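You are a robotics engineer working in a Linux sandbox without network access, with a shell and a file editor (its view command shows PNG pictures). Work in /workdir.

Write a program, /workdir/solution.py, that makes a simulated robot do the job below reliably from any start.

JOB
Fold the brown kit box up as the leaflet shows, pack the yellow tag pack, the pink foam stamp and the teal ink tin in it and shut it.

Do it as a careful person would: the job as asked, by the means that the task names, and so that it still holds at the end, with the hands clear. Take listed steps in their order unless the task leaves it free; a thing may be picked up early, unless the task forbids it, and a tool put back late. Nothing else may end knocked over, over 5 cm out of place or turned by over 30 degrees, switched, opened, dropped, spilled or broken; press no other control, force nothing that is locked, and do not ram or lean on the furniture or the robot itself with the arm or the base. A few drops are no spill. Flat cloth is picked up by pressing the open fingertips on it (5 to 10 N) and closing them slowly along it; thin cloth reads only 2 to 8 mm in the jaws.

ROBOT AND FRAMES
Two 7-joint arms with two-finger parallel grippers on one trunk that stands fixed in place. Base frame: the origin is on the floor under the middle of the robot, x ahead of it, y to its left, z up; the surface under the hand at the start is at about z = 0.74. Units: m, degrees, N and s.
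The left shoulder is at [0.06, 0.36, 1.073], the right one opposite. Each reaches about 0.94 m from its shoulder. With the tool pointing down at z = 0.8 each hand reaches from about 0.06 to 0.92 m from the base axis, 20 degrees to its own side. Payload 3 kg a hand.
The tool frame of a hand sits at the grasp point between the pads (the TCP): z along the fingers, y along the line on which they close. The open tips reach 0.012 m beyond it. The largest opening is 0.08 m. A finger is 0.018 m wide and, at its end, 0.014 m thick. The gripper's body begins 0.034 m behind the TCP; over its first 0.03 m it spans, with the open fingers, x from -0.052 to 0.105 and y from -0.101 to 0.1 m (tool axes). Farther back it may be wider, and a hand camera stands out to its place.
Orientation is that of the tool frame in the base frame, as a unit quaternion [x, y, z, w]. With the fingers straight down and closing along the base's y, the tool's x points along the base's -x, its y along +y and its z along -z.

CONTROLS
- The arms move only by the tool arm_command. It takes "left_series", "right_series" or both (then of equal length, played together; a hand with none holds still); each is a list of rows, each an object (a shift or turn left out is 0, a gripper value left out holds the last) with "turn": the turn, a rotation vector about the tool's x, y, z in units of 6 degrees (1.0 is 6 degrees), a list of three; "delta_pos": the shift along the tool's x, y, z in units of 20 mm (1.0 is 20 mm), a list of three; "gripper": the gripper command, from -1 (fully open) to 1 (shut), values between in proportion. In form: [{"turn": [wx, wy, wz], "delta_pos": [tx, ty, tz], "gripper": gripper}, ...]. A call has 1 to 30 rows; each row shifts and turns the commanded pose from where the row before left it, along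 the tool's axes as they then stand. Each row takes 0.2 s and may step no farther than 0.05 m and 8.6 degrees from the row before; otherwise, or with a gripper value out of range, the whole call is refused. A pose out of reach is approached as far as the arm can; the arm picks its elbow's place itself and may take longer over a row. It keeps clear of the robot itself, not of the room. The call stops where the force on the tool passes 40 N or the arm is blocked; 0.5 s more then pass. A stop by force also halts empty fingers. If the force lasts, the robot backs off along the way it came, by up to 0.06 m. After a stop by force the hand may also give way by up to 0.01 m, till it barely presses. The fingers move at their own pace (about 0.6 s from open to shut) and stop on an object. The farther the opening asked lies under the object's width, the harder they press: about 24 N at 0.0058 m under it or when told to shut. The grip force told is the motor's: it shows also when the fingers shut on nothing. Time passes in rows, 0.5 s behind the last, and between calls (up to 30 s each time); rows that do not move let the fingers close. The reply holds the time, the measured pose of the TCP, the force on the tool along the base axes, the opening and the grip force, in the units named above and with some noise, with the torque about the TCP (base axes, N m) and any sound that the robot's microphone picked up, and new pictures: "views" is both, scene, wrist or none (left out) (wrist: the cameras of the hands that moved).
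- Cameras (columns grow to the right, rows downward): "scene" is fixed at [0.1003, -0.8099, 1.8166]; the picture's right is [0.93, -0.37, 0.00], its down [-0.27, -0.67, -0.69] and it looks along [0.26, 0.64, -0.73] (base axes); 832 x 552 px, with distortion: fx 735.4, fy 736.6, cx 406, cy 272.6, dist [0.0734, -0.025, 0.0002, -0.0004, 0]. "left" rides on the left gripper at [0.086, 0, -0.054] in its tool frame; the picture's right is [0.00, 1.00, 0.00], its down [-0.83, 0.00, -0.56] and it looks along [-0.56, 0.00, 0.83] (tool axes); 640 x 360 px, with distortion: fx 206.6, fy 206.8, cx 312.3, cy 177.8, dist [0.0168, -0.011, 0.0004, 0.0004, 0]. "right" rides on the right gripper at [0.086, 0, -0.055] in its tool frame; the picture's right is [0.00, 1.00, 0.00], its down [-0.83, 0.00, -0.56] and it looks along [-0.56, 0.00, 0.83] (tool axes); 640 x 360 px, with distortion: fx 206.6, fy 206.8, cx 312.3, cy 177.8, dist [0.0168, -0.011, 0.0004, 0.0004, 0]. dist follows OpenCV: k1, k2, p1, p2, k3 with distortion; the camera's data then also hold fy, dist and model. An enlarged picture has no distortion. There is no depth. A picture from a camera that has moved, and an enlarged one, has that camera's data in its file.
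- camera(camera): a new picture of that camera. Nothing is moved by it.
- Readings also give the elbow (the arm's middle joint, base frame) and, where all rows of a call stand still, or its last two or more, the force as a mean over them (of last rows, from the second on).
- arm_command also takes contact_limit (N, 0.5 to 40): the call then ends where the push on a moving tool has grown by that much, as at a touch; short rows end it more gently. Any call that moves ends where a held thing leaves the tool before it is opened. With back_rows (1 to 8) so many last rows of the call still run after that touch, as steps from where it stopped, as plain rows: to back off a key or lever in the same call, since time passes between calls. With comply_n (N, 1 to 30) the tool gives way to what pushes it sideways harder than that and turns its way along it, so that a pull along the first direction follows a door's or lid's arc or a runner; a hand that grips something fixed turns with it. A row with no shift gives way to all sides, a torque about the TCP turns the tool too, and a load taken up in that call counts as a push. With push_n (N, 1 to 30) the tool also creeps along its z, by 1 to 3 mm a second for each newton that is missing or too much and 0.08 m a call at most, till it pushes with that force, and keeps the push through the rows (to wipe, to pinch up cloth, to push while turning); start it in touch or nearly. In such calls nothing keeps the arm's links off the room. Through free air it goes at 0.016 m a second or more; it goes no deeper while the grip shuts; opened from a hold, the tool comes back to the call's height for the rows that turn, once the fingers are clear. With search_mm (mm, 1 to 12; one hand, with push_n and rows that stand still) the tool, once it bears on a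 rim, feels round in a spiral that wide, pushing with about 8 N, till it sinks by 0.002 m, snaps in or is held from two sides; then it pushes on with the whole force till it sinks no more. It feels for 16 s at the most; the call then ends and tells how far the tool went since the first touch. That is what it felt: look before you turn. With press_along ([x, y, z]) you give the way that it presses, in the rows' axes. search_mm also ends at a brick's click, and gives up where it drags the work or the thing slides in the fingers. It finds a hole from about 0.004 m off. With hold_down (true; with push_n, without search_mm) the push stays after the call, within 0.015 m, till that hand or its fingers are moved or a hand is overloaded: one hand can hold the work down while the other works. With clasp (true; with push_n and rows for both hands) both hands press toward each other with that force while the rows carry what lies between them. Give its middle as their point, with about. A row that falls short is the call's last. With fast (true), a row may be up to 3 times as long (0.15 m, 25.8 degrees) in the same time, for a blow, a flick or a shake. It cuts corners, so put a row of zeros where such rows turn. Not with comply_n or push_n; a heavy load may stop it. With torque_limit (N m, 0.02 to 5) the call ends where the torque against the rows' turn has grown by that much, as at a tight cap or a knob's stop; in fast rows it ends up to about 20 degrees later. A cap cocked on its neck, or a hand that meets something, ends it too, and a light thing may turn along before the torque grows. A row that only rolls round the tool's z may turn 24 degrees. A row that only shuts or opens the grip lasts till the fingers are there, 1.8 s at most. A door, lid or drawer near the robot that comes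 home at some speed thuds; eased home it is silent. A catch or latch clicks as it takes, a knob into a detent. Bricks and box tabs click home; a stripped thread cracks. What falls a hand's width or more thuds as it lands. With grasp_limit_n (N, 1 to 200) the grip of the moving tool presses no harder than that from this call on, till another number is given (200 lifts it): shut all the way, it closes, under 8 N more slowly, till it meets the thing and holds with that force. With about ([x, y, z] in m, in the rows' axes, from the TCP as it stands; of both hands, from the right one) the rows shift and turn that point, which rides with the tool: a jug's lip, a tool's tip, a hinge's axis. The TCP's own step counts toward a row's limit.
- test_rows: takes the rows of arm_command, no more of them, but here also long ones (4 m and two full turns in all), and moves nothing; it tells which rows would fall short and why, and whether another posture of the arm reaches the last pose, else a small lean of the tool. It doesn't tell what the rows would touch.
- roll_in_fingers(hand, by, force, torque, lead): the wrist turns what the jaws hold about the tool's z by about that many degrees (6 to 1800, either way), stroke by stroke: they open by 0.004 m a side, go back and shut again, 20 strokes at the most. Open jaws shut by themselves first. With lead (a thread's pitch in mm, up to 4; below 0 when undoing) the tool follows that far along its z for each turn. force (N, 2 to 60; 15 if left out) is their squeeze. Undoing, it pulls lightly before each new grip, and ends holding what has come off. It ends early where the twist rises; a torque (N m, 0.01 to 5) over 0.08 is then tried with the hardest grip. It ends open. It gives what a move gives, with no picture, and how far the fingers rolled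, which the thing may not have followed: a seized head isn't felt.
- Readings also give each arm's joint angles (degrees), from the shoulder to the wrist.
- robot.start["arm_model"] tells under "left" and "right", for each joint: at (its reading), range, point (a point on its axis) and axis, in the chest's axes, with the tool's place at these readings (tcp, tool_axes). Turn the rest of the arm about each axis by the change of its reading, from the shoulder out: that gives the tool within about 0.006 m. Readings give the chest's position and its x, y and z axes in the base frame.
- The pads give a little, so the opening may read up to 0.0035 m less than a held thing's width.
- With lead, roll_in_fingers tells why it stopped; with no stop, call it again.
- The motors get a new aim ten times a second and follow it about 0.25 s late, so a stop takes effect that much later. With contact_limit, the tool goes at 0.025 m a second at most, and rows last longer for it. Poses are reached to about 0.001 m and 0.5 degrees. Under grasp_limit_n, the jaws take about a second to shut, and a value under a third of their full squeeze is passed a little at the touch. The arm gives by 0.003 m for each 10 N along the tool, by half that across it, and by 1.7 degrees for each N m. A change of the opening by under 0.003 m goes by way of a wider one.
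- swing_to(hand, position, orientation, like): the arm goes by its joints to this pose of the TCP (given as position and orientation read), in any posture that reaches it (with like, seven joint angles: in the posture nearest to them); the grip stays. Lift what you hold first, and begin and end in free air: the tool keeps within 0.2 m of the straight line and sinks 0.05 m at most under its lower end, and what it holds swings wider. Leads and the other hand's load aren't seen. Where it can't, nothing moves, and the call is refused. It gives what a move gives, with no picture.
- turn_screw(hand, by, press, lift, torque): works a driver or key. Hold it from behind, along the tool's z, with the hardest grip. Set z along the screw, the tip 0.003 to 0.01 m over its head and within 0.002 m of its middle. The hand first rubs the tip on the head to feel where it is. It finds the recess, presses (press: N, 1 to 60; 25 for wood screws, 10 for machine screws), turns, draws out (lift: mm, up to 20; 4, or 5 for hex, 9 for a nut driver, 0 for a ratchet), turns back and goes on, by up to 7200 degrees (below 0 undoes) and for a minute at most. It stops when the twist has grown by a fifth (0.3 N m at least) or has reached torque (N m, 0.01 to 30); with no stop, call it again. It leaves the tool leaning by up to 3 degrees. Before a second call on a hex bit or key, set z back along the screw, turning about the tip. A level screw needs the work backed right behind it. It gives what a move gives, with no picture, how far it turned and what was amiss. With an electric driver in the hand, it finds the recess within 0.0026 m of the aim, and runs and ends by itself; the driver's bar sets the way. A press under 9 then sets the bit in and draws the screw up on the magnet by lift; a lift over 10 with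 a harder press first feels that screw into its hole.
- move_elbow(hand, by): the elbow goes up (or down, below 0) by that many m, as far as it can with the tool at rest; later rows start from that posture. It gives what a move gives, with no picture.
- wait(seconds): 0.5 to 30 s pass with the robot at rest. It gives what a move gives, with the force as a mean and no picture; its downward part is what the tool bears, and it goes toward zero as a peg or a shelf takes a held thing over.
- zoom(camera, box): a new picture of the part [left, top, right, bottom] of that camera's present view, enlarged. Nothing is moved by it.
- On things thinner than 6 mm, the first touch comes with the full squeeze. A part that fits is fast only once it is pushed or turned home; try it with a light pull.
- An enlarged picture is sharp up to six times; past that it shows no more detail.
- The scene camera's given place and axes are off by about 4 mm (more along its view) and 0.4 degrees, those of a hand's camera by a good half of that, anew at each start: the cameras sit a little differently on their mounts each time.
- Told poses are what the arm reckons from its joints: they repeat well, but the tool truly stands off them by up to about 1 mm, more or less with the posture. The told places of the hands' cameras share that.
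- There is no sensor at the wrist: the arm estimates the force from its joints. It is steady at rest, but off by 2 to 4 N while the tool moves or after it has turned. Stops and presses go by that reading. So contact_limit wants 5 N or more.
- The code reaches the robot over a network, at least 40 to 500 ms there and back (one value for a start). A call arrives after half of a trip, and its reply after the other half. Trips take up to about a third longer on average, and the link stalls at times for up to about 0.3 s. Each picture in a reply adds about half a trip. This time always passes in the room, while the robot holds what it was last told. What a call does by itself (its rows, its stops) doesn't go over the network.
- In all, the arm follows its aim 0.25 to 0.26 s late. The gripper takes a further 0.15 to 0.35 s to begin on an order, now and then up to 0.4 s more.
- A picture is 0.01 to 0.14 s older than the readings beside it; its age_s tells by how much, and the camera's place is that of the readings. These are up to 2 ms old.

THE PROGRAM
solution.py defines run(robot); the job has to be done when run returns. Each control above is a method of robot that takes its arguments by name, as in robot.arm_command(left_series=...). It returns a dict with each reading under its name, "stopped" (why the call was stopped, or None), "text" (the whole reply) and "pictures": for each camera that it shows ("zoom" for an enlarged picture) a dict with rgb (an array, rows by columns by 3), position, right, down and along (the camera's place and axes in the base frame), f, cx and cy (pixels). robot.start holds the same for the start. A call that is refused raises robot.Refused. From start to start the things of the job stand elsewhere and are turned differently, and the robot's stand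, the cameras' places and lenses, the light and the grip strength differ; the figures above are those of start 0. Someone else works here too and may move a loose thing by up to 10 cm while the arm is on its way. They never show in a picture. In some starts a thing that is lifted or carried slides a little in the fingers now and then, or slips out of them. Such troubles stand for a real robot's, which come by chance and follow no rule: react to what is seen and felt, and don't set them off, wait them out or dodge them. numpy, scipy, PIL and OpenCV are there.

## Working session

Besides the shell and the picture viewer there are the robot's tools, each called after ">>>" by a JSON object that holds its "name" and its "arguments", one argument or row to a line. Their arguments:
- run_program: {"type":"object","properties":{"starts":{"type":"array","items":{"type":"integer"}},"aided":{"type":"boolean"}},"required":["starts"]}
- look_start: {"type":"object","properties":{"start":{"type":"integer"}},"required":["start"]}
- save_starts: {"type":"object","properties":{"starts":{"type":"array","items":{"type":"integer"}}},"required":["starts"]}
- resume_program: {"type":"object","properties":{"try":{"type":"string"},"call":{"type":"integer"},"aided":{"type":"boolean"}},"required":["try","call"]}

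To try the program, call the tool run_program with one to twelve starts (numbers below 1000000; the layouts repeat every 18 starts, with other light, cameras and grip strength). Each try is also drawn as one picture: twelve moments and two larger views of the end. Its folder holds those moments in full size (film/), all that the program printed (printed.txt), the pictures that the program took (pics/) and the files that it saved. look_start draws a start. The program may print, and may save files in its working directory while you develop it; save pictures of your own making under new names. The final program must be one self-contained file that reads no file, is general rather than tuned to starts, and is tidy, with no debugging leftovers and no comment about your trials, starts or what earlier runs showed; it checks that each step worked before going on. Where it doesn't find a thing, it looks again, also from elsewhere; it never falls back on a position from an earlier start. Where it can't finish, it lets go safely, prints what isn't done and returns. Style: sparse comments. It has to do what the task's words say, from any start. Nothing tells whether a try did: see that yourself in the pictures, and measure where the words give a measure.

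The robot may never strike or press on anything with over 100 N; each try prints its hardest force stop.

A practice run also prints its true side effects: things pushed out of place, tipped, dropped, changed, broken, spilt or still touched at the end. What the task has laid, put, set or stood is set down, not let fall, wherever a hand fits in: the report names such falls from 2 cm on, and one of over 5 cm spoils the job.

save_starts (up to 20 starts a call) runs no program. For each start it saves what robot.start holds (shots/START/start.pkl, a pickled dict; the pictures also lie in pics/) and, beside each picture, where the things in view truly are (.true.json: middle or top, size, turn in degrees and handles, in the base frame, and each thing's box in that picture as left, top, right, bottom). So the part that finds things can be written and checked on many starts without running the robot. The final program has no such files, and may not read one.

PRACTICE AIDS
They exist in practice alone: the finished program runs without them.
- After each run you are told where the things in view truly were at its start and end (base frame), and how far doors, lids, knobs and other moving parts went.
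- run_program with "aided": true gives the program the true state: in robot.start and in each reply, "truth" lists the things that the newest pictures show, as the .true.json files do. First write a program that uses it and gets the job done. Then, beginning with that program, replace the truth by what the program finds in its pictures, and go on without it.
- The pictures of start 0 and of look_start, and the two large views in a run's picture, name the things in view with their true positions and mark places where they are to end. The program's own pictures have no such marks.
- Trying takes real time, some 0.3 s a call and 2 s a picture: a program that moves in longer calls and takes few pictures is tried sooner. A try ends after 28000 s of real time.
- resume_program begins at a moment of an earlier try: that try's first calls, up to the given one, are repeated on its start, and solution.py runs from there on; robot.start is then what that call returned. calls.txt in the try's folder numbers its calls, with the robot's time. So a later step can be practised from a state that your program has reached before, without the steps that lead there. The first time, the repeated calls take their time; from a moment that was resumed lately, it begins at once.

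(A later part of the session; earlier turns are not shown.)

>>> {"name": "run_program", "arguments": {
  "starts": [2,16],
  "aided": true
}}

```text
start 2: the program ran to its end; ended at 62 s after 25 calls; force stops 0; side effects: none; picture: runs/024_start2/film.png
truly, at the start (base frame, m): brown kit box middle [0.521, -0.045, 0.747], turned 180.0 degrees; yellow tag pack middle [0.678, 0.225, 0.755], turned 147.0 degrees; brown kit box inside top [0.521, -0.047, 0.749], turned 180.0 degrees; pink foam stamp middle [0.391, 0.297, 0.756], turned -85.0 degrees; teal ink tin middle [0.472, 0.339, 0.756], turned -29.0 degrees; brown kit box right side middle [0.402, -0.045, 0.747], turned to 0.0 degrees (shut 90.0, open 0.0); brown kit box back wall middle [0.52, -0.153, 0.747], turned to -0.0 degrees (shut 90.0, open 0.0); brown kit box right back ear middle [0.402, -0.152, 0.747], turned to 0.0 degrees (shut 90.0, open 0.0); brown kit box front wall middle [0.521, 0.063, 0.747], turned to -0.0 degrees (shut 90.0, open 0.0); black work board middle [0.611, -0.067, 0.743], turned -90.0 degrees; brown kit box right front ear middle [0.403, 0.063, 0.747], turned to -0.0 degrees (shut 90.0, open 0.0); brown kit box left side middle [0.639, -0.045, 0.747], turned to 0.0 degrees (shut 90.0, open 0.0); brown kit box wall top middle [0.521, 0.093, 0.747], turned to -0.0 degrees (shut 90.0, open 0.0); brown kit box left back ear middle [0.638, -0.153, 0.747], turned to 0.0 degrees (shut 90.0, open 0.0); brown kit box lid middle [0.52, -0.256, 0.747], turned to 0.0 degrees (shut 90.0, open 0.0); brown kit box inner wall middle [0.521, 0.123, 0.747], turned to -0.0 degrees (shut 90.0, open 0.0)
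truly, at the end (base frame, m): brown kit box middle [0.44, -0.047, 0.747], turned -179.0 degrees; brown kit box inside top [0.44, -0.049, 0.749], turned -179.0 degrees; pink foam stamp middle [0.392, 0.297, 0.756], turned -85.0 degrees; teal ink tin middle [0.472, 0.339, 0.756], turned -29.0 degrees; brown kit box left side middle [0.537, -0.046, 0.774], turned to 78.0 degrees (shut 90.0, open 0.0); brown kit box right side middle [0.343, -0.049, 0.774], turned to 77.4 degrees (shut 90.0, open 0.0); brown kit box left front ear middle [0.536, 0.061, 0.773], turned to -0.8 degrees (shut 90.0, open 0.0); brown kit box right back ear middle [0.344, -0.156, 0.773], turned to -0.0 degrees (shut 90.0, open 0.0); brown kit box left back ear middle [0.539, -0.154, 0.773], turned to -0.7 degrees (shut 90.0, open 0.0); black work board middle [0.611, -0.067, 0.743], turned -90.0 degrees; brown kit box front wall middle [0.439, 0.061, 0.747], turned to 0.0 degrees (shut 90.0, open 0.0); brown kit box right front ear middle [0.342, 0.059, 0.773], turned to 0.0 degrees (shut 90.0, open 0.0); brown kit box back wall middle [0.441, -0.156, 0.747], turned to -0.0 degrees (shut 90.0, open 0.0); brown kit box wall top middle [0.439, 0.091, 0.748], turned to -0.0 degrees (shut 90.0, open 0.0); brown kit box inner wall middle [0.438, 0.12, 0.748], turned to 0.0 degrees (shut 90.0, open 0.0); brown kit box right lid wing middle [0.335, -0.263, 0.747], turned to 0.0 degrees (shut 90.0, open 0.0)
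truly, parts that move: brown kit box right side turns from 90 (shut) to 0 (open) degrees: 0 at the start, -4.3 to 133.8 on the way, 77.4 at the end; brown kit box back wall turns from 90 (shut) to 0 (open) degrees: -0 at the start, -0.2 to 0.1 on the way, -0 at the end; brown kit box right back ear turns from 90 (shut) to 0 (open) degrees: 0 at the start, 0 to 1.4 on the way, -0 at the end; brown kit box front wall turns from 90 (shut) to 0 (open) degrees: -0 at the start, -0 to -0 on the way, 0 at the end; brown kit box right front ear turns from 90 (shut) to 0 (open) degrees: -0 at the start, -0 to -0 on the way, 0 at the end; brown kit box left side turns from 90 (shut) to 0 (open) degrees: 0 at the start, 0 to 134.6 on the way, 78 at the end; brown kit box wall top turns from 90 (shut) to 0 (open) degrees: -0 at the start, -0 to -0 on the way, -0 at the end; brown kit box left back ear turns from 90 (shut) to 0 (open) degrees: 0 at the start, -0.7 to 0 on the way, -0.7 at the end
down l[103.2 156.1   1.4] F[-0. -0.  2.] r[ 147.  -245.2    1.6] F[ 1.  1. -1.]  [0. 0. 1.] 180.0 0
pushed l[ 17.6 156.3   1.8] F[1. 1. 1.] r[  59.8 -244.9    2. ] F[ 1.  2. -1.]  [-80.  -4.   1.] 180.0 0
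seesaw l[114.2  10.6  20.2] F[-2. -0.  2.] r[-85.7 -13.8   6.2] F[ 4.  3. 16.] Ls=0 Rs=-4 Lfe=0 Rfe=0 [0. 0. 8.] 180.0 4
[[0.558, -0.05, 0.762]]
in l[103.2  11.4  17.5] F[ 2. -0.  2.] r[-86.  -13.7   6.1] F[ 2.  2. 17.] Ls=0 Rs=-4 Lfe=0 Rfe=0 [0. 0. 8.] 180.0 3
hold l[102.4  11.8  16.8] F[2. 2. 0.] r[-85.3 -13.4   5.8] F[-8.  0. 26.] Ls=15 Rs=0 Lfe=0 Rfe=0 [0. 1. 1.] -180.0 0
45 l[90.2 11.6 45.2] F[ 3.  2. -1.] r[-85.2 -13.3   5.8] F[-5. -0. 25.] Ls=45 Rs=0 Lfe=0 Rfe=0 [0. 1. 1.] -180.0 0
top l[25.6 13.8 49.4] F[0. 0. 6.] r[-85.  -13.2   5.8] F[-6. -0. 24.] Ls=134 Rs=0 Lfe=-0 Rfe=0 [1. 1. 1.] -180.0 0
back l[73.1 11.2 58.2] F[-2.  1.  2.] r[-84.4 -13.1   6. ] F[-5.  1. 24.] Ls=78 Rs=0 Lfe=-1 Rfe=0 [1. 1. 1.] -180.0 0
pin l[71.4 14.1 17.6] F[-0.  3. 18.] r[-85.1 -14.    6. ] F[-4.  0. 24.] Ls=78 Rs=0 Lfe=-1 Rfe=0 [0. 0. 1.] -180.0 0
in l[71.4 14.1 17.5] F[ 1.  4. 20.] r[-104.8  -12.5    5.9] F[-4.  3.  5.] Ls=78 Rs=0 Lfe=-1 Rfe=0 [0. 0. 1.] -180.0 0
45 l[71.7 14.1 17.5] F[ 2.  2. 20.] r[-92.7 -10.9  46. ] F[-6.  2.  2.] Ls=78 Rs=41 Lfe=-1 Rfe=0 [ 1. -0.  1.] -180.0 0
top l[71.8 14.1 17.5] F[ 0.  2. 20.] r[-26.4 -13.3  48.6] F[-3.  3.  6.] Ls=78 Rs=134 Lfe=-1 Rfe=0 [ 1. -0.  1.] -180.0 0
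back l[71.8 14.  17.5] F[ 1.  1. 19.] r[-74.3 -11.5  58.1] F[0. 2. 3.] Ls=78 Rs=78 Lfe=-1 Rfe=0 [ 1. -0.  1.] -180.0 0
end l[ 71.1  14.3 110.5] F[-1.  1. -1.] r[-74.6 -11.4 128.5] F[2. 3. 4.] Ls=78 Rs=77 Lfe=-1 Rfe=0 [-1.  1.  1.] -179.0 0
[-12.4, 35.0, 45.9, 126.1, -73.5, 12.7, 0.2] [87.0, 5.1, -30.7, 146.4, 125.9, -2.7, -163.0] 62.3

start 16: the program crashed; ended at 16 s after 7 calls; force stops 0; side effects: none; picture: runs/024_start16/film.png
truly, at the start (base frame, m): brown kit box middle [0.727, -0.003, 0.747], turned 175.0 degrees; yellow tag pack middle [0.752, 0.246, 0.755], turned 129.0 degrees; brown kit box inside top [0.727, -0.005, 0.749], turned 175.0 degrees; pink foam stamp middle [0.803, 0.447, 0.754], turned -89.0 degrees; teal ink tin middle [0.703, 0.45, 0.754], turned 126.0 degrees; brown kit box right side middle [0.609, 0.007, 0.747], turned to 0.0 degrees (shut 90.0, open 0.0); brown kit box right back ear middle [0.6, -0.1, 0.747], turned to 0.0 degrees (shut 90.0, open 0.0); brown kit box back wall middle [0.717, -0.111, 0.747], turned to -0.0 degrees (shut 90.0, open 0.0); brown kit box right front ear middle [0.619, 0.114, 0.747], turned to -0.0 degrees (shut 90.0, open 0.0); brown kit box right lid wing middle [0.6, -0.207, 0.747], turned to 0.0 degrees (shut 90.0, open 0.0); brown kit box front wall middle [0.737, 0.104, 0.747], turned to -0.0 degrees (shut 90.0, open 0.0); brown kit box lid middle [0.708, -0.214, 0.747], turned to 0.0 degrees (shut 90.0, open 0.0); black work board middle [0.815, -0.033, 0.743], turned -95.0 degrees; brown kit box wall top middle [0.74, 0.134, 0.747], turned to -0.0 degrees (shut 90.0, open 0.0); brown kit box left side middle [0.845, -0.014, 0.747], turned to 0.0 degrees (shut 90.0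, open 0.0); brown kit box left back ear middle [0.835, -0.121, 0.747], turned to 0.0 degrees (shut 90.0, open 0.0)
truly, at the end (base frame, m): brown kit box middle [0.646, 0.002, 0.748], turned 175.0 degrees; yellow tag pack middle [0.752, 0.246, 0.755], turned 129.0 degrees; brown kit box inside top [0.646, 0.0, 0.749], turned 175.0 degrees; pink foam stamp middle [0.803, 0.447, 0.754], turned -89.0 degrees; teal ink tin middle [0.703, 0.45, 0.754], turned 126.0 degrees; brown kit box right side middle [0.529, 0.012, 0.748], turned to -0.0 degrees (shut 90.0, open 0.0); brown kit box left side middle [0.764, -0.009, 0.748], turned to 0.0 degrees (shut 90.0, open 0.0); brown kit box right back ear middle [0.519, -0.095, 0.748], turned to 0.0 degrees (shut 90.0, open 0.0); black work board middle [0.815, -0.033, 0.743], turned -95.0 degrees; brown kit box left front ear middle [0.773, 0.098, 0.748], turned to 0.0 degrees (shut 90.0, open 0.0); brown kit box back wall middle [0.637, -0.106, 0.748], turned to 0.0 degrees (shut 90.0, open 0.0); brown kit box right front ear middle [0.538, 0.119, 0.748], turned to 0.0 degrees (shut 90.0, open 0.0); brown kit box left back ear middle [0.754, -0.116, 0.748], turned to 0.0 degrees (shut 90.0, open 0.0); brown kit box front wall middle [0.656, 0.11, 0.748], turned to -0.0 degrees (shut 90.0, open 0.0); brown kit box wall top middle [0.659, 0.139, 0.747], turned to -0.0 degrees (shut 90.0, open 0.0); brown kit box inner wall middle [0.661, 0.169, 0.748], turned to 0.1 degrees (shut 90.0, open 0.0)
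truly, parts that move: brown kit box right side turns from 90 (shut) to 0 (open) degrees: 0 at the start, 0 to 0 on the way, -0 at the end; brown kit box right back ear turns from 90 (shut) to 0 (open) degrees: 0 at the start, 0 to 0 on the way, 0 at the end; brown kit box back wall turns from 90 (shut) to 0 (open) degrees: -0 at the start, -0 to -0 on the way, 0 at the end; brown kit box right front ear turns from 90 (shut) to 0 (open) degrees: -0 at the start, -0 to -0 on the way, 0 at the end; brown kit box right lid wing turns from 90 (shut) to 0 (open) degrees: 0 at the start, 0 to 0 on the way, 0 at the end; brown kit box front wall turns from 90 (shut) to 0 (open) degrees: -0 at the start, -0 to -0 on the way, -0 at the end; brown kit box lid turns from 90 (shut) to 0 (open) degrees: 0 at the start, 0 to 0 on the way, -0 at the end; brown kit box wall top turns from 90 (shut) to 0 (open) degrees: -0 at the start, -0 to -0 on the way, -0 at the end
down l[103.6 155.6   1.9] F[-0.  0.  0.] r[ 147.1 -245.7    1.4] F[1. 0. 1.]  [0. 0. 1.] 175.0 0
pushed l[ 17.9 156.    2.4] F[ 1.  1. -1.] r[  60.1 -245.4    1.3] F[-0. -1. -0.]  [-81.  -2.   2.] 175.0 0
TEXT ow 5 (row 5: the arm is stretched; short by 0.007 m and 1.0 degrees)']
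Traceback (most recent call last):
  File "solution.py", line 175, in run
    sides(g, b)
    ~~~~~^^^^^^
  File "solution.py", line 148, in sides
    g.go(left=up(pre, 0.08), right=up(see, 0.08))
    ~~~~^^^^^^^^^^^^^^^^^^^^^^^^^^^^^^^^^^^^^^^^^
  File "solution.py", line 58, in go
    if "short" in r["text"] and not r["stopped"]: raise RuntimeError("short")
                                                  ^^^^^^^^^^^^^^^^^^^^^^^^^^^
RuntimeError: short
```

```bash
cd /workdir; ls; ls dev runs; cat dev/lib0.py; cat dev/st.py; cat dev/m.py
```

```text
__pycache__
dev
pics
runs
shots
solution.py
start0
dev:
arm.py
e1.py
e10.py
e11.py
e12.py
e13.py
e14.py
e15.py
e2.py
e3.py
e4.py
e5.py
e6.py
e7.py
e8.py
e9.py
lib0.py
m.py
mk.sh
plan.py
rect.py
sheet.py
st.py
t.py

runs:
002_start1
003_start3
004_start3
005_start3
006_start3
007_start3
008_start3
009_start3
010_start3
011_start3
012_start3
013_start3
014_start3
015_start3
016_start3
017_start3
018_start3
019_start3
020_start3
021_start14
022_start14
023_start14
024_start16
024_start2
import numpy as np, cv2, time
from scipy.spatial.transform import Rotation as Rot
np.set_printoptions(precision=4, suppress=True, linewidth=200)
def unit(v):
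    v = np.asarray(v, float); return v / np.linalg.norm(v)
def rot(axis, deg):
    return Rot.from_rotvec(unit(axis) * np.radians(deg)).as_matrix()
EX, EY, EZ = np.eye(3)
DOWN = np.diag([-1.0, 1.0, -1.0])
def frame(z, x):
    z = unit(z); x = unit(np.asarray(x, float) - z * np.dot(x, z))
    return np.column_stack([x, np.cross(z, x), z])
class Rig:
    def __init__(s, robot):
        s.robot = robot; s.r = robot.start; s.cmd = {}; s.T = {}
        s.note(robot.start)
        for h in ("left", "right"): s.sync(h)
    def note(s, r):
        if "left_position" in r: s.r = r
        for t in (r.get("truth") or []):
            if isinstance(t, dict): s.T[t["name"]] = t
        return r
    def pose(s, h):
        return np.array(s.r[h + "_position"], float), Rot.from_quat(s.r[h + "_orientation"]).as_matrix()
    def sync(s, h): s.cmd[h] = s.pose(h)
    def force(s, h): return np.array(s.r[h + "_force"])
    def go(s, left=None, right=None, step=0.04, turn=8.0, hold=0, **kw):
        """each hand: list of (p, R, width or None); same count for both"""
        ways = {h: (w if isinstance(w, list) else [w]) for h, w in (("left", left), ("right", right)) if w is not None}
        n = max(len(w) for w in ways.values())
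        rows = {h: [] for h in ways}; cur = {h: s.cmd[h] for h in ways}
        for i in range(n):
            tg = {}; k = 1
            for h, w in ways.items():
                e = w[min(i, len(w) - 1)]
                p = cur[h][0] if e[0] is None else np.array(e[0], float)
                R = cur[h][1] if e[1] is None else e[1]
                g = e[2] if len(e) > 2 else None
                rv = Rot.from_matrix(cur[h][1].T @ R).as_rotvec()
                tg[h] = (p, R, g, rv)
                k = max(k, int(np.ceil(np.linalg.norm(p - cur[h][0]) / step - 1e-6)), int(np.ceil(np.degrees(np.linalg.norm(rv)) / turn - 1e-6)))
            for h, (p, R, g, rv) in tg.items():
                p0, R0 = cur[h]
                for j in range(k):
                    Rj = R0 @ Rot.from_rotvec(rv * j / k).as_matrix()
                    row = {"delta_pos": (Rj.T @ (p - p0) / k / 0.02).tolist(), "turn": (np.degrees(rv) / k / 6).tolist()}
                    if g is not None: row["gripper"] = float(np.clip(1 - g / 0.04, -1, 1))
                    rows[h].append(row)
                cur[h] = (p, R)
        for h in rows: rows[h] += [{"delta_pos": [0, 0, 0]} for _ in range(hold)]
        m = len(next(iter(rows.values())))
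        for a in range(0, m, 30):
            k2 = dict(kw)
            if a + 30 < m: k2.pop("views", None)
            r = s.note(s.robot.arm_command(**{h + "_series": rows[h][a:a + 30] for h in rows}, **k2))
            extra = [l for l in r["text"].split("\n") if not l.startswith(("time", "left_", "right_", "chest", "left joints", "right joints", "stops so far"))]
            if extra and not r["stopped"]: print("TEXT", str(extra)[-70:])
            if "short" in r["text"] and not r["stopped"]: raise RuntimeError("short")
            if r["stopped"]:
                print("STOPPED", r["stopped"][:90])
                for h in rows: s.sync(h)
                return r
        for h in rows: s.cmd[h] = cur[h]
        for h in rows:
            e = np.linalg.norm(s.pose(h)[0] - cur[h][0]); f = np.linalg.norm(s.force(h))
            if e > 0.004 + f * 0.0007:
                print("SHORT", h, round(e * 1000), round(f)); s.sync(h)
        return r
    def goo(s, left=None, right=None, **kw):
        """as go, but after a stop both hands return to their aims"""
        old = dict(s.cmd)
        r = s.go(left=left, right=right, **kw)
        for _ in range(2):
            if not r["stopped"]: break
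            s.sync("left"); s.sync("right")
            last = lambda w, h: old[h] if w is None else (w[-1] if isinstance(w, list) else w)
            r = s.go(left=last(left, "left"), right=last(right, "right"), **{**kw, "step": min(kw.get("step", 0.04), 0.002)})
        return r
    def show(s, tag, hands=("left", "right")):
        o = tag
        for h in hands:
            p, R = s.pose(h)
            o += f" | {h[0]} p={p} e={(p - s.cmd[h][0]) * 1000} a={np.degrees(Rot.from_matrix(s.cmd[h][1].T @ R).magnitude()):.1f} F={s.force(h)} w={s.r[h + '_width']}"
        print(o)
SHORT = {"left side": "Ls", "right side": "Rs", "left front ear": "Lfe", "right front ear": "Rfe", "front wall": "Fw", "wall top": "Wt", "inner wall": "Iw",
         "left back ear": "Lbe", "right back ear": "Rbe", "back wall": "Bw", "lid": "Lid", "left lid wing": "Lw", "right lid wing": "Rw", "lid flap": "Fl"}
def angles(r):
    T = {t["name"]: t for t in (r.get("truth") or [])}
    o = " ".join(f"{v}={T['brown kit box ' + k]['now']:.0f}" for k, v in SHORT.items() if "brown kit box " + k in T)
    b = T.get("brown kit box")
    if b: o += f" box={b['centre']} yaw={b['yaw']} tilt={b['tilt']}"
    return o
class Box:
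    def __init__(s, g): s.g = g; s.update()
    def update(s):
        b = s.g.T["brown kit box"]; s.c = np.array([b["centre"][0], b["centre"][1], 0.746]); s.B = rot(EZ, b["yaw"] - 180)
    def W(s, x, y, z): return s.c + s.B @ np.array([x, y, z])
    def tip(s, x, y, z, R, w=None, off=(0, 0, 0)):
        return (s.W(x, y, z) - (s.B @ R) @ (np.array(off) + [0, 0, 0.0123]), s.B @ R, w)
    def where(s, h):
        p, R = s.g.pose(h); return (s.B.T @ (p + 0.0123 * R[:, 2] - s.c) * 1000).round(1)
    def log(s, tag, r, names=None, hands=("left", "right")):
        a = angles(r)
        if names: a = " ".join(t for t in a.split(" box=")[0].split() if t.split("=")[0] in names)
        b = s.g.T["brown kit box"]
        print(tag, *[f"{h[0]}{s.where(h)} F{(s.B.T @ s.g.force(h)).round(0)}" for h in hands], a, (s.B.T @ (np.array(b["centre"]) - s.c) * 1000).round(0), b["yaw"], b["tilt"])
def one_row(cur, tg):
    return {"delta_pos": (cur[1].T @ (tg[0] - cur[0]) / 0.02).tolist(), "turn": (np.degrees(Rot.from_matrix(cur[1].T @ tg[1]).as_rotvec()) / 6).tolist()}
def probe(g, left, right):
    out = {}
    for h, w in (("left", left), ("right", right)):
        if w is None: continue
        cur = g.cmd[h]; rows = []
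        for e in w: rows.append(one_row(cur, e)); cur = e[:2]
        out[h + "_series"] = rows
    return g.robot.test_rows(**out)
def pose(az, lean=0, laz=None):
    laz = az if laz is None else laz
    R = frame(-EZ, [np.cos(np.radians(az)), np.sin(np.radians(az)), 0])
    return rot([-np.sin(np.radians(laz)), np.cos(np.radians(laz)), 0], lean) @ R
def low(R, w=0.0): return abs(R[2, 0]) * .0085 + abs(R[2, 1]) * (w / 2 + .0137)
def shove(g, b, S):
    tip = b.tip; D = rot(EY, -8) @ DOWN; o = (0.0085, 0, 0)
    g.go(left=tip(0.095, 0.156, 0.1, D, 0.0, o), right=tip(0.139, -0.245, 0.1, D, 0.0, o))
    g.go(left=tip(0.095, 0.156, 0.008, D, None, o), right=tip(0.139, -0.245, 0.008, D, None, o))
    r = g.goo(left=tip(0.095, 0.156, 0.0005, D, None, o), right=tip(0.139, -0.245, 0.0005, D, None, o), step=0.002, hold=1); b.log("down", r, ["Rs"])
    r = g.goo(left=tip(0.089 - S, 0.156, 0.0005, D, None, o), right=tip(0.1327 - S, -0.245, 0.0005, D, None, o), step=0.008); b.log("pushed", r, ["Rs"])
    r = g.go(left=tip(0.1 - S, 0.156, 0.1, D, None, o), right=tip(0.14 - S, -0.245, 0.1, D, None, o), views="both")
    b.update()
SIDE = {"left": 1, "right": -1}
FT, FW = 0.0137, 0.0085
def nat(h, lean, roll=0): return rot(EY, roll) @ pose(90 * SIDE[h], lean)
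def finger(b, h, side, x, y, z, lean, roll, w=0.08, outer=False, back=0.0):
    """low corner of the finger on the +X (side=1) or -X side"""
    return b.tip(x, y, z, nat(h, lean, roll), w, off=(FW, SIDE[h] * side * (w / 2 + FT * outer), -back))
def up(P, dz): return (P[0] + [0, 0, dz],) + tuple(P[1:])
def pad(b, h, sg, XH, L, Y, th, roll, lean, d=0.002, below=0.008):
    t = np.radians(th)
    rr, bl = (L - d, below) if th + roll <= 90 else (L - 0.011, 0)
    x = XH + rr * np.cos(t) + 0.0015 * np.sin(t); z = 0.0015 + rr * np.sin(t) - 0.0015 * np.cos(t)
    return finger(b, h, sg, sg * x, Y, z, lean, sg * roll, back=bl)
def arc(a, c, n=7): return np.linspace(a, c, int(abs(c - a) / n) + 2)[1:]
def sides(g, b):
    XH, L = 0.0914, 0.0535; N = ["Ls", "Rs", "Lfe", "Rfe"]
    YA, YB = -0.022, 0.022
    see = finger(b, "right", -1, -0.138, YA, -0.007, 22, -6.2, outer=True)
    pre = pad(b, "left", 1, XH, L, YB, 14, 15, 20, d=-0.010, below=0.009)
    g.go(left=up(pre, 0.08), right=up(see, 0.08))
    g.go(left=up(pre, 0.008), right=up(see, 0.016))
    r = g.goo(left=pre, right=see, step=0.002, hold=1); b.log("seesaw", r, N)
    print([t["centre"] for k, t in g.T.items() if k.endswith("left side")])
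    r = g.goo(left=pad(b, "left", 1, XH, L, YB, 14, 15, 20, d=0.003, below=0.009), step=0.003, views="both"); b.log("in", r, N)
    r = g.goo(right=finger(b, "right", 1, -0.044, YA, -0.007, 22, 2), step=0.002, turn=1.5, hold=1); b.log("hold", r, N)
    r = g.goo(left=[pad(b, "left", 1, XH, L, YB, t, 20, 20, d=0.003) for t in arc(14, 45)], step=0.004, turn=3); b.log("45", r, N)
    r = g.goo(left=[pad(b, "left", 1, XH, L, YB, t, 20, 20) for t in arc(45, 138)], step=0.01); b.log("top", r, N)
    r = g.note(g.robot.wait(seconds=5))
    r = g.goo(left=[pad(b, "left", 1, XH, L, YB, t, 20, 20) for t in arc(138, 68, 12)], step=0.02, views="both"); b.log("back", r, N)
    b.update()
    pin = finger(b, "left", -1, 0.02, YB, -0.007, 20, -17, outer=True)
    r = g.go(left=up(pin, 0.03)); r = g.go(left=up(pin, 0.015))
    r = g.goo(left=pin, step=0.002, hold=1); b.log("pin", r, N)
    pre = pad(b, "right", -1, XH, L, YA, 0, 8, 20, d=-0.008, below=0.003)
    g.go(right=[up(g.cmd["right"], 0.025), up(pre, 0.025), up(pre, 0.008)])
    r = g.goo(right=[pre, pad(b, "right", -1, XH, L, YA, 0, 8, 20, d=0.003, below=0.003)], step=0.002); b.log("in", r, N)
    r = g.goo(right=[pad(b, "right", -1, XH, L, YA, t, k, 20, d=0.003, below=bl) for t, k, bl in ((5, 15, .004), (10, 20, .005), (20, 20, .007), (30, 20, .008), (45, 20, .008))], step=0.004, turn=3); b.log("45", r, N)
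    r = g.goo(right=[pad(b, "right", -1, XH, L, YA, t, 20, 20) for t in arc(45, 138)], step=0.01); b.log("top", r, N)
    r = g.note(g.robot.wait(seconds=5))
    r = g.goo(right=[pad(b, "right", -1, XH, L, YA, t, 20, 20) for t in arc(138, 68, 12)], step=0.02); b.log("back", r, N)
    r = g.go(left=up(g.cmd["left"], 0.1), right=up(g.cmd["right"], 0.07), views="both"); b.log("end", r, N)
    print(r["left_joint angles"], r["right_joint angles"], r["time"])
def run(robot):
    g = Rig(robot); b = Box(g)
    shove(g, b, 0.08)
    g.go(left=b.tip(0.05, 0.2, 0.12, nat("left", 10), 0.08), right=b.tip(-0.05, -0.2, 0.12, nat("right", 10), 0.08))
    sides(g, b)
```

```bash
cd /workdir; cat dev/arm.py; cat dev/plan.py; cat dev/rect.py; cat dev/sheet.py; cat dev/mk.sh
```

```text
"""offline Franka model (left arm mirrored in y)"""
import numpy as np
from scipy.spatial.transform import Rotation as Rot
from scipy.spatial import ConvexHull
from scipy.optimize import least_squares
SH = np.array([0.06, -0.36, 1.073]); M = np.diag([1., -1, 1])
def rz(a): c, s = np.cos(a), np.sin(a); return np.array([[c, -s, 0], [s, c, 0], [0, 0, 1]])
def rx(a): c, s = np.cos(a), np.sin(a); return np.array([[1, 0, 0], [0, c, -s], [0, s, c]])
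DH = [(0, 0, 0), (0, 0, -90), (0, .316, 90), (.0825, 0, 90), (-.0825, .384, -90), (0, 0, 90), (.088, 0, 90)]
LO = np.array([-164, -99, -164, 6, -164, -33, -209.]); HI = np.array([164, 99, 164, 174, 164, 179, 119.])
def fk(q):
    """right arm; q readings in degrees -> list of (p,R) for links 1..7 and the tool"""
    t = np.radians([q[0], q[1], q[2], -q[3], q[4], 180 - q[5] + 0, q[6]])
    t[5] = np.radians(180 - q[5])
    p, R, out = SH.copy(), np.eye(3), []
    for (a, d, al), th in zip(DH, t):
        p = p + R[:, 0] * a; R = R @ rx(np.radians(al)); p = p + R[:, 2] * d; R = R @ rz(th); out.append((p, R))
    out.append((p + R[:, 2] * 0.207, R @ rz(np.pi)))
    return out
def mir(p, R): return M @ p, M @ R @ M
def ik(h, p, R, q0=None, swivel=0.0):
    if h == "left": p, R = mir(p, R)
    az = np.degrees(np.arctan2(p[1] - SH[1], p[0] - SH[0]))
    hd = (np.degrees(np.arctan2(R[1, 0], R[0, 0])) - 180 + 60) % 360 - 60
    q0 = np.array([az, 20, 0, 115, 0, 45, np.clip(az - hd, -205, 115)]) if q0 is None else q0
    def f(q):
        F = fk(q); w = F[4][0] - SH; n = np.cross([0, 0, 1], w); n /= np.linalg.norm(n)
        return np.r_[(F[7][0] - p) * 5, Rot.from_matrix(F[7][1].T @ R).as_rotvec(), ((F[3][0] - SH) @ n + swivel) * 2, 1e-4 * np.radians(q[2])]
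    s = least_squares(f, np.clip(q0, LO + .1, HI - .1), bounds=(LO, HI))
    return s.x, np.abs(s.fun[:6]).max()

def jac(F):
    sg = np.array([1, 1, 1, -1, 1, -1, 1.])
    return np.array([np.r_[np.cross(F[i][1][:, 2], F[7][0] - F[i][0]), F[i][1][:, 2]] * sg[i] for i in range(7)]).T
def follow(h, q, p, R, W=np.ones(7), step=0.02, turn=4):
    """differential IK along the straight way to (p, R)"""
    if h == "left": p, R = mir(p, R)
    q = np.array(q, float); p0, R0 = fk(q)[7]; rv = Rot.from_matrix(R0.T @ R).as_rotvec()
    n = max(1, int(np.ceil(max(np.linalg.norm(p - p0) / step, np.degrees(np.linalg.norm(rv)) / turn))))
    for i in range(1, n + 1):
        pi, Ri = p0 + (p - p0) * i / n, R0 @ Rot.from_rotvec(rv * i / n).as_matrix()
        for _ in range(6):
            F = fk(q); e = np.r_[pi - F[7][0], Rot.from_matrix(Ri @ F[7][1].T).as_rotvec()]
            if np.abs(e).max() < 2e-4: break
            J = jac(F) * W; free = np.ones(7)
            for _ in range(3):
                Jf = J * free; dq = np.degrees(W * free * (Jf.T @ np.linalg.solve(Jf @ Jf.T + 1e-5 * np.eye(6), e)))
                bad = (q + dq > HI) | (q + dq < LO)
                if not bad.any(): break
                free[bad] = 0
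            q = np.clip(q + dq, LO, HI)
    return q, np.abs(e).max()
def cyl(a, b, r, n=12):
    a, b = np.array(a, float), np.array(b, float); z = (b - a) / np.linalg.norm(b - a)
    x = np.cross(z, [0.3, 0.5, 0.81]); x /= np.linalg.norm(x); y = np.cross(z, x)
    c = np.array([r * (np.cos(t) * x + np.sin(t) * y) for t in np.arange(n) * 2 * np.pi / n])
    return np.r_[a + c, b + c]
def box(x, y, z): return np.array([[i, j, k] for i in x for j in y for k in z], float)
T0 = 0.0123
def hand_parts(w):
    P = {"body": np.r_[box((-.02, .02), (-.101, .101), (-.034, -.034)), box((-.026, .026), (-.101, .101), (-.085, -.045)), box((-.032, .032), (-.04, .04), (-.10, -.04))],
         "block": box((-.052, -.02), (-.016, .016), (-.078, -.038)),
         "cam": np.r_[box((.085, .113), (-.022, .022), (-.075, -.046)), box((.07, .07), (-.022, .022), (-.075, -.055))],
         "stalk": box((.02, .09), (-.008, .008), (-.10, -.075))}
    for s in (1, -1):
        P[f"f{s}"] = box((-.0087, .0087), (s * w / 2, s * (w / 2 + .0137)), (T0, T0 - .018))
        P[f"g{s}"] = np.r_[box((-.009, .009), (s * w / 2, s * (w / 2 + .0137)), (T0 - .018,)), box((-.0105, .0105), (s * w / 2, s * (w / 2 + .025)), (-.034,))]
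    return P
LINKS = {2: {"l3": np.r_[cyl((0, 0, -.2), (0, 0, -.05), .056), cyl((.0825, .0, 0), (.0825, .11, 0), .056)]},
         3: {"l4": np.r_[cyl((0, 0, 0), (0, 0, .11), .056), cyl((-.0825, .08, 0), (-.0825, .125, 0), .056)]},
         4: {"l5a": np.r_[cyl((0, 0, -.26), (0, 0, -.21), .056), box((-.04, .04), (.03, .085), (-.13,))],
             "l5b": np.r_[box((-.035, .035), (.05, .085), (-.14,)), cyl((0, .05, 0), (0, .11, 0), .047), cyl((0, .11, 0), (0, .125, 0), .03)]},
         5: {"l6": np.r_[cyl((0, 0, -.04), (0, 0, .052), .047), cyl((.088, -.05, 0), (.088, .08, 0), .044)]},
         6: {"l7": cyl((0, 0, .05), (0, 0, .107), .044)}}
def parts(h, q, w=0.0):
    F = fk(q); out = {}
    for i, d in LINKS.items():
        for k, V in d.items(): out[k] = V @ F[i][1].T + F[i][0]
    for k, V in hand_parts(w).items(): out[k] = V @ F[7][1].T + F[7][0]
    return {k: V @ M for k, V in out.items()} if h == "left" else out
def gap(A, B):
    """distance of two convex point sets (0 if they overlap), Gilbert's method"""
    v = A.mean(0) - B.mean(0); best = -1
    for _ in range(150):
        n = np.linalg.norm(v)
        if n < 3e-4: return 0.0
        s = A[np.argmin(A @ v)] - B[np.argmax(B @ v)]
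        best = max(best, s @ v / n)
        if n - best < 4e-4: break
        d = s - v; v = v + d * np.clip(-(v @ d) / (d @ d), 0, 1)
    return max(best, 0.0)
def nearest(PA, PB, lim=0.06, k=1):
    res = []
    for a, A in PA.items():
        la, ha = A.min(0), A.max(0)
        for b, B in PB.items():
            if np.linalg.norm(np.maximum(0, np.maximum(la - B.max(0), B.min(0) - ha))) > lim: continue
            res.append((round(gap(A, B) * 1000), a, b))
    return sorted(res)[:k] or [(round(lim * 1000), "", "")]
if __name__ == "__main__":
    import json
    d = json.load(open("/workdir/runs/020_start3/cal.json"))
    e = d[0]; F = fk(e["right_joint angles"]); print(F[7][0], e["right_position"], F[3][0], e["right_elbow"], F[7][1].round(2), Rot.from_quat(e["right_orientation"]).as_matrix().round(2))
    F = fk(e["left_joint angles"]); print(mir(*F[7]), e["left_position"], Rot.from_quat(e["left_orientation"]).as_matrix().round(2))
    for e in d:
        if e["tag"] in ("limit", "free"):
            print(e["tag"], nearest(parts("left", e["left_joint angles"]), parts("right", e["right_joint angles"]), k=2), round(np.linalg.norm(e["left_force"])), round(np.linalg.norm(e["right_force"])), len(e["text"]))
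"""offline checks in the box frame (z=0 board top)"""
import sys; sys.path.insert(0, '/workdir/dev')
from arm import *
from lib0 import rot, frame, unit, EX, EY, EZ, DOWN
def pose(az, lean=0, laz=None):
    laz = az if laz is None else laz
    R = frame(-EZ, [np.cos(np.radians(az)), np.sin(np.radians(az)), 0])
    return rot([-np.sin(np.radians(laz)), np.cos(np.radians(laz)), 0], lean) @ R
def tipp(p, R, w=0.0, off=(0, 0, 0)): return (np.array(p, float) - R @ (np.array(off) + [0, 0, T0]), R, w)
def onfloor(p, R, w=0.0):
    """middle of the tips over p, lowest corner at p[2]"""
    low = abs(R[2, 0]) * .0087 + abs(R[2, 1]) * (w / 2 + .0137)
    return tipp([p[0], p[1], p[2] + low], R, w)
ZM = 0.0015
def mirx(P): return [(-x, y) for x, y in P]
def rect(x0, x1, y0, y1): return [(x0, y0), (x1, y0), (x1, y1), (x0, y1)]
EAR = [(.095, .079), (.143, .079), (.143, .119), (.133, .139), (.095, .139)]
WING = [(.088, -.142), (.108, -.152), (.124, -.17), (.1327, -.192), (.1327, -.266), (.088, -.283)]
PANELS = {  # parent, point on hinge, axis, outline
    "base": (None, None, None, rect(-.0914, .0914, -.0815, .0818)),
    "Ls": ("base", (.0914, 0), -EY, rect(.0914, .145, -.079, .079)), "Rs": ("base", (-.0914, 0), EY, rect(-.145, -.0914, -.079, .079)),
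    "Lfe": ("Ls", (0, .078), EX, EAR), "Rfe": ("Rs", (0, .078), EX, mirx(EAR)),
    "Lbe": ("Ls", (0, -.078), -EX, [(x, -y) for x, y in EAR]), "Rbe": ("Rs", (0, -.078), -EX, [(-x, -y) for x, y in EAR]),
    "Fw": ("base", (0, .0818), EX, rect(-.0935, .0935, .0818, .1348)), "Wt": ("Fw", (0, .1348), EX, rect(-.089, .089, .1348, .1414)),
    "Iw": ("Wt", (0, .1414), EX, rect(-.089, .089, .1414, .1935)),
    "Bw": ("base", (0, -.0815), -EX, rect(-.0917, .0917, -.1346, -.0815)), "Lid": ("Bw", (0, -.1346), -EX, rect(-.088, .088, -.2875, -.1346)),
    "Lw": ("Lid", (.0874, 0), -EY, WING), "Rw": ("Lid", (-.0874, 0), EY, mirx(WING)),
    "Fl": ("Lid", (0, -.2875), -EX, [(-.088, -.2875), (.088, -.2875), (.07, -.335), (-.07, -.335)])}
def place(name, ang):
    par, h, ax, _ = PANELS[name]
    if par is None: return np.eye(3), np.zeros(3)
    R0, t0 = place(par, ang); R = rot(ax, ang.get(name, 0)); h = np.array([h[0], h[1], ZM])
    return R0 @ R, R0 @ (h - R @ h) + t0
def blank(ang):
    out = {}
    for k, (_, _, _, P) in PANELS.items():
        R, t = place(k, ang); out[k] = np.array([[x, y, z] for x, y in P for z in (0, .003)]) @ R.T + t
    return out
LAY = [(0.525, -.04, -3), (.665, .022, -3), (.574, .065, 2), (.598, -.098, 5), (.654, -.009, 10), (.548, .038, -6), (.727, 0, -5), (.689, .049, 3), (.581, -.086, 6)]
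def check(L, R, ang={}, shift=(0, 0), lays=LAY, skip=(), verbose=True, tag=""):
    """L, R: (tcp, R, w) in the box frame"""
    H = {h: {k: V @ P[1].T + P[0] for k, V in hand_parts(P[2]).items()} for h, P in (("left", L), ("right", R)) if P is not None}
    o = tag
    if len(H) == 2: o += f" hh{nearest(H['left'], H['right'])[0]}"
    B = {k: v for k, v in blank(ang).items() if k not in skip and v[:, 2].max() > .004}
    leaf = {"leaf": np.array([[.165 - shift[0] + d + .51 * z, y - shift[1], z] for z in (0, .265) for y in (-.23, .19) for d in (0, .004)])}
    worst = (99, "", ""); wl = {h: (99,) for h in H}; qs = {h: [] for h in H}; err = 0
    for x, y, yaw in lays:
        Bm = rot(EZ, yaw); c = np.array([x, y, .746]) + Bm @ [shift[0], shift[1], 0]; A = {}
        for h, P in (("left", L), ("right", R)):
            if P is None: continue
            q, e = ik(h, c + Bm @ P[0], Bm @ P[1]); err = max(err, e); qs[h].append(q)
            A[h] = {k: (V - c) @ Bm for k, V in parts(h, q, P[2]).items()}
            wl[h] = min(wl[h], nearest(A[h], leaf)[0])
        if len(A) == 2:
            arms = lambda d: {k: v for k, v in d.items() if k[0] == "l"}
            worst = min(worst, nearest(arms(A["left"]), A["right"])[0], nearest(A["left"], arms(A["right"]))[0])
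    if len(H) == 2: o += f" arm{worst}"
    for h in H:
        big = {k: v for k, v in H[h].items() if k[0] != "f"}
        Q = np.array(qs[h]); m = np.minimum(Q - LO, HI - Q).min(0)
        o += f" | {h[0]} floor {min(v[:, 2].min() for v in big.values()) * 1000:.0f} box{nearest(big, B, .03)[0]} leaf{wl[h][:2]} J{m.argmin() + 1}:{m.min():.0f}"
    if err > 1e-3: o += f" IK {err:.3f}"
    if verbose: print(o.replace("'", "").replace(", , ", ""))
    return o
import json, numpy as np, cv2
from PIL import Image
def load(p):
    d=json.load(open(p+'.json')); d['rgb']=np.array(Image.open(p+'.png').convert('RGB')); return d
def project(c,P):
    q=np.asarray(P,float)-np.array(c['position'])
    z=q@np.array(c['along']); x=q@np.array(c['right'])/z; y=q@np.array(c['down'])/z
    if c.get('dist') is not None:
        k1,k2,p1,p2,k3=c['dist']; r2=x*x+y*y; s=1+k1*r2+k2*r2*r2+k3*r2**3
        x,y=x*s+2*p1*x*y+p2*(r2+2*x*x), y*s+p1*(r2+2*y*y)+2*p2*x*y
    return np.stack([c['f']*x+c['cx'], c.get('fy',c['f'])*y+c['cy']],-1)
if __name__=='__main__':
    a=np.radians(3); c=np.array([0.609,-0.034])
    res=0.00035
    Ys=np.arange(-0.345,0.21,res); Xs=np.arange(-0.16,0.16,res)
    Y,X=np.meshgrid(Ys,Xs)
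    P=np.stack([c[0]+np.cos(a)*X-np.sin(a)*Y,c[1]+np.sin(a)*X+np.cos(a)*Y,0*X+0.749],-1)
    out=np.zeros(X.shape+(3,),np.uint8)
    for k in (5,4,3,2):
        cam=load(f'/workdir/runs/003_start3/pics/00{k}_zoom'); uv=project(cam,P).astype(np.float32)
        im=cv2.remap(cam['rgb'],uv[...,0],uv[...,1],cv2.INTER_LINEAR)
        ok=(uv[...,0]>1)&(uv[...,0]<cam['rgb'].shape[1]-2)&(uv[...,1]>1)&(uv[...,1]<cam['rgb'].shape[0]-2)
        out[ok]=im[ok]
    m=(out[...,0].astype(int)-out[...,2]>12)&(out[...,0]>70)
    cs,_=cv2.findContours(m.astype(np.uint8),cv2.RETR_CCOMP,cv2.CHAIN_APPROX_NONE)
    for cc in cs:
        if cv2.contourArea(cc)>300:
            ap=cv2.approxPolyDP(cc,1.6,True)[:,0]
            print([(round(Xs[j]*1000,1),round(Ys[i]*1000,1)) for i,j in ap].__repr__().replace('np.float64',''))
    Image.fromarray(out).save('/tmp/s.png')
import sys
from PIL import Image, ImageDraw
def sheet(files, cols, out='/tmp/s.png', w=None):
    ims=[Image.open(f).convert('RGB') for f in files]
    w=w or min(1664//cols, max(i.width for i in ims))
    ims=[i.resize((w,int(i.height*w/i.width)),Image.LANCZOS) for i in ims]
    h=max(i.height for i in ims)
    S=Image.new('RGB',(w*cols,h*((len(ims)+cols-1)//cols)))
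    for k,(i,f) in enumerate(zip(ims,files)):
        ImageDraw.Draw(i).text((4,4),f.split('/')[-1],fill=(255,255,0))
        S.paste(i,(w*(k%cols),h*(k//cols)))
    S.save(out)
if __name__=='__main__':
    sheet(sys.argv[2:],int(sys.argv[1]))
#!/bin/bash
cd /workdir/dev; cat "$@" > ../solution.py; python3 -m py_compile ../solution.py
```

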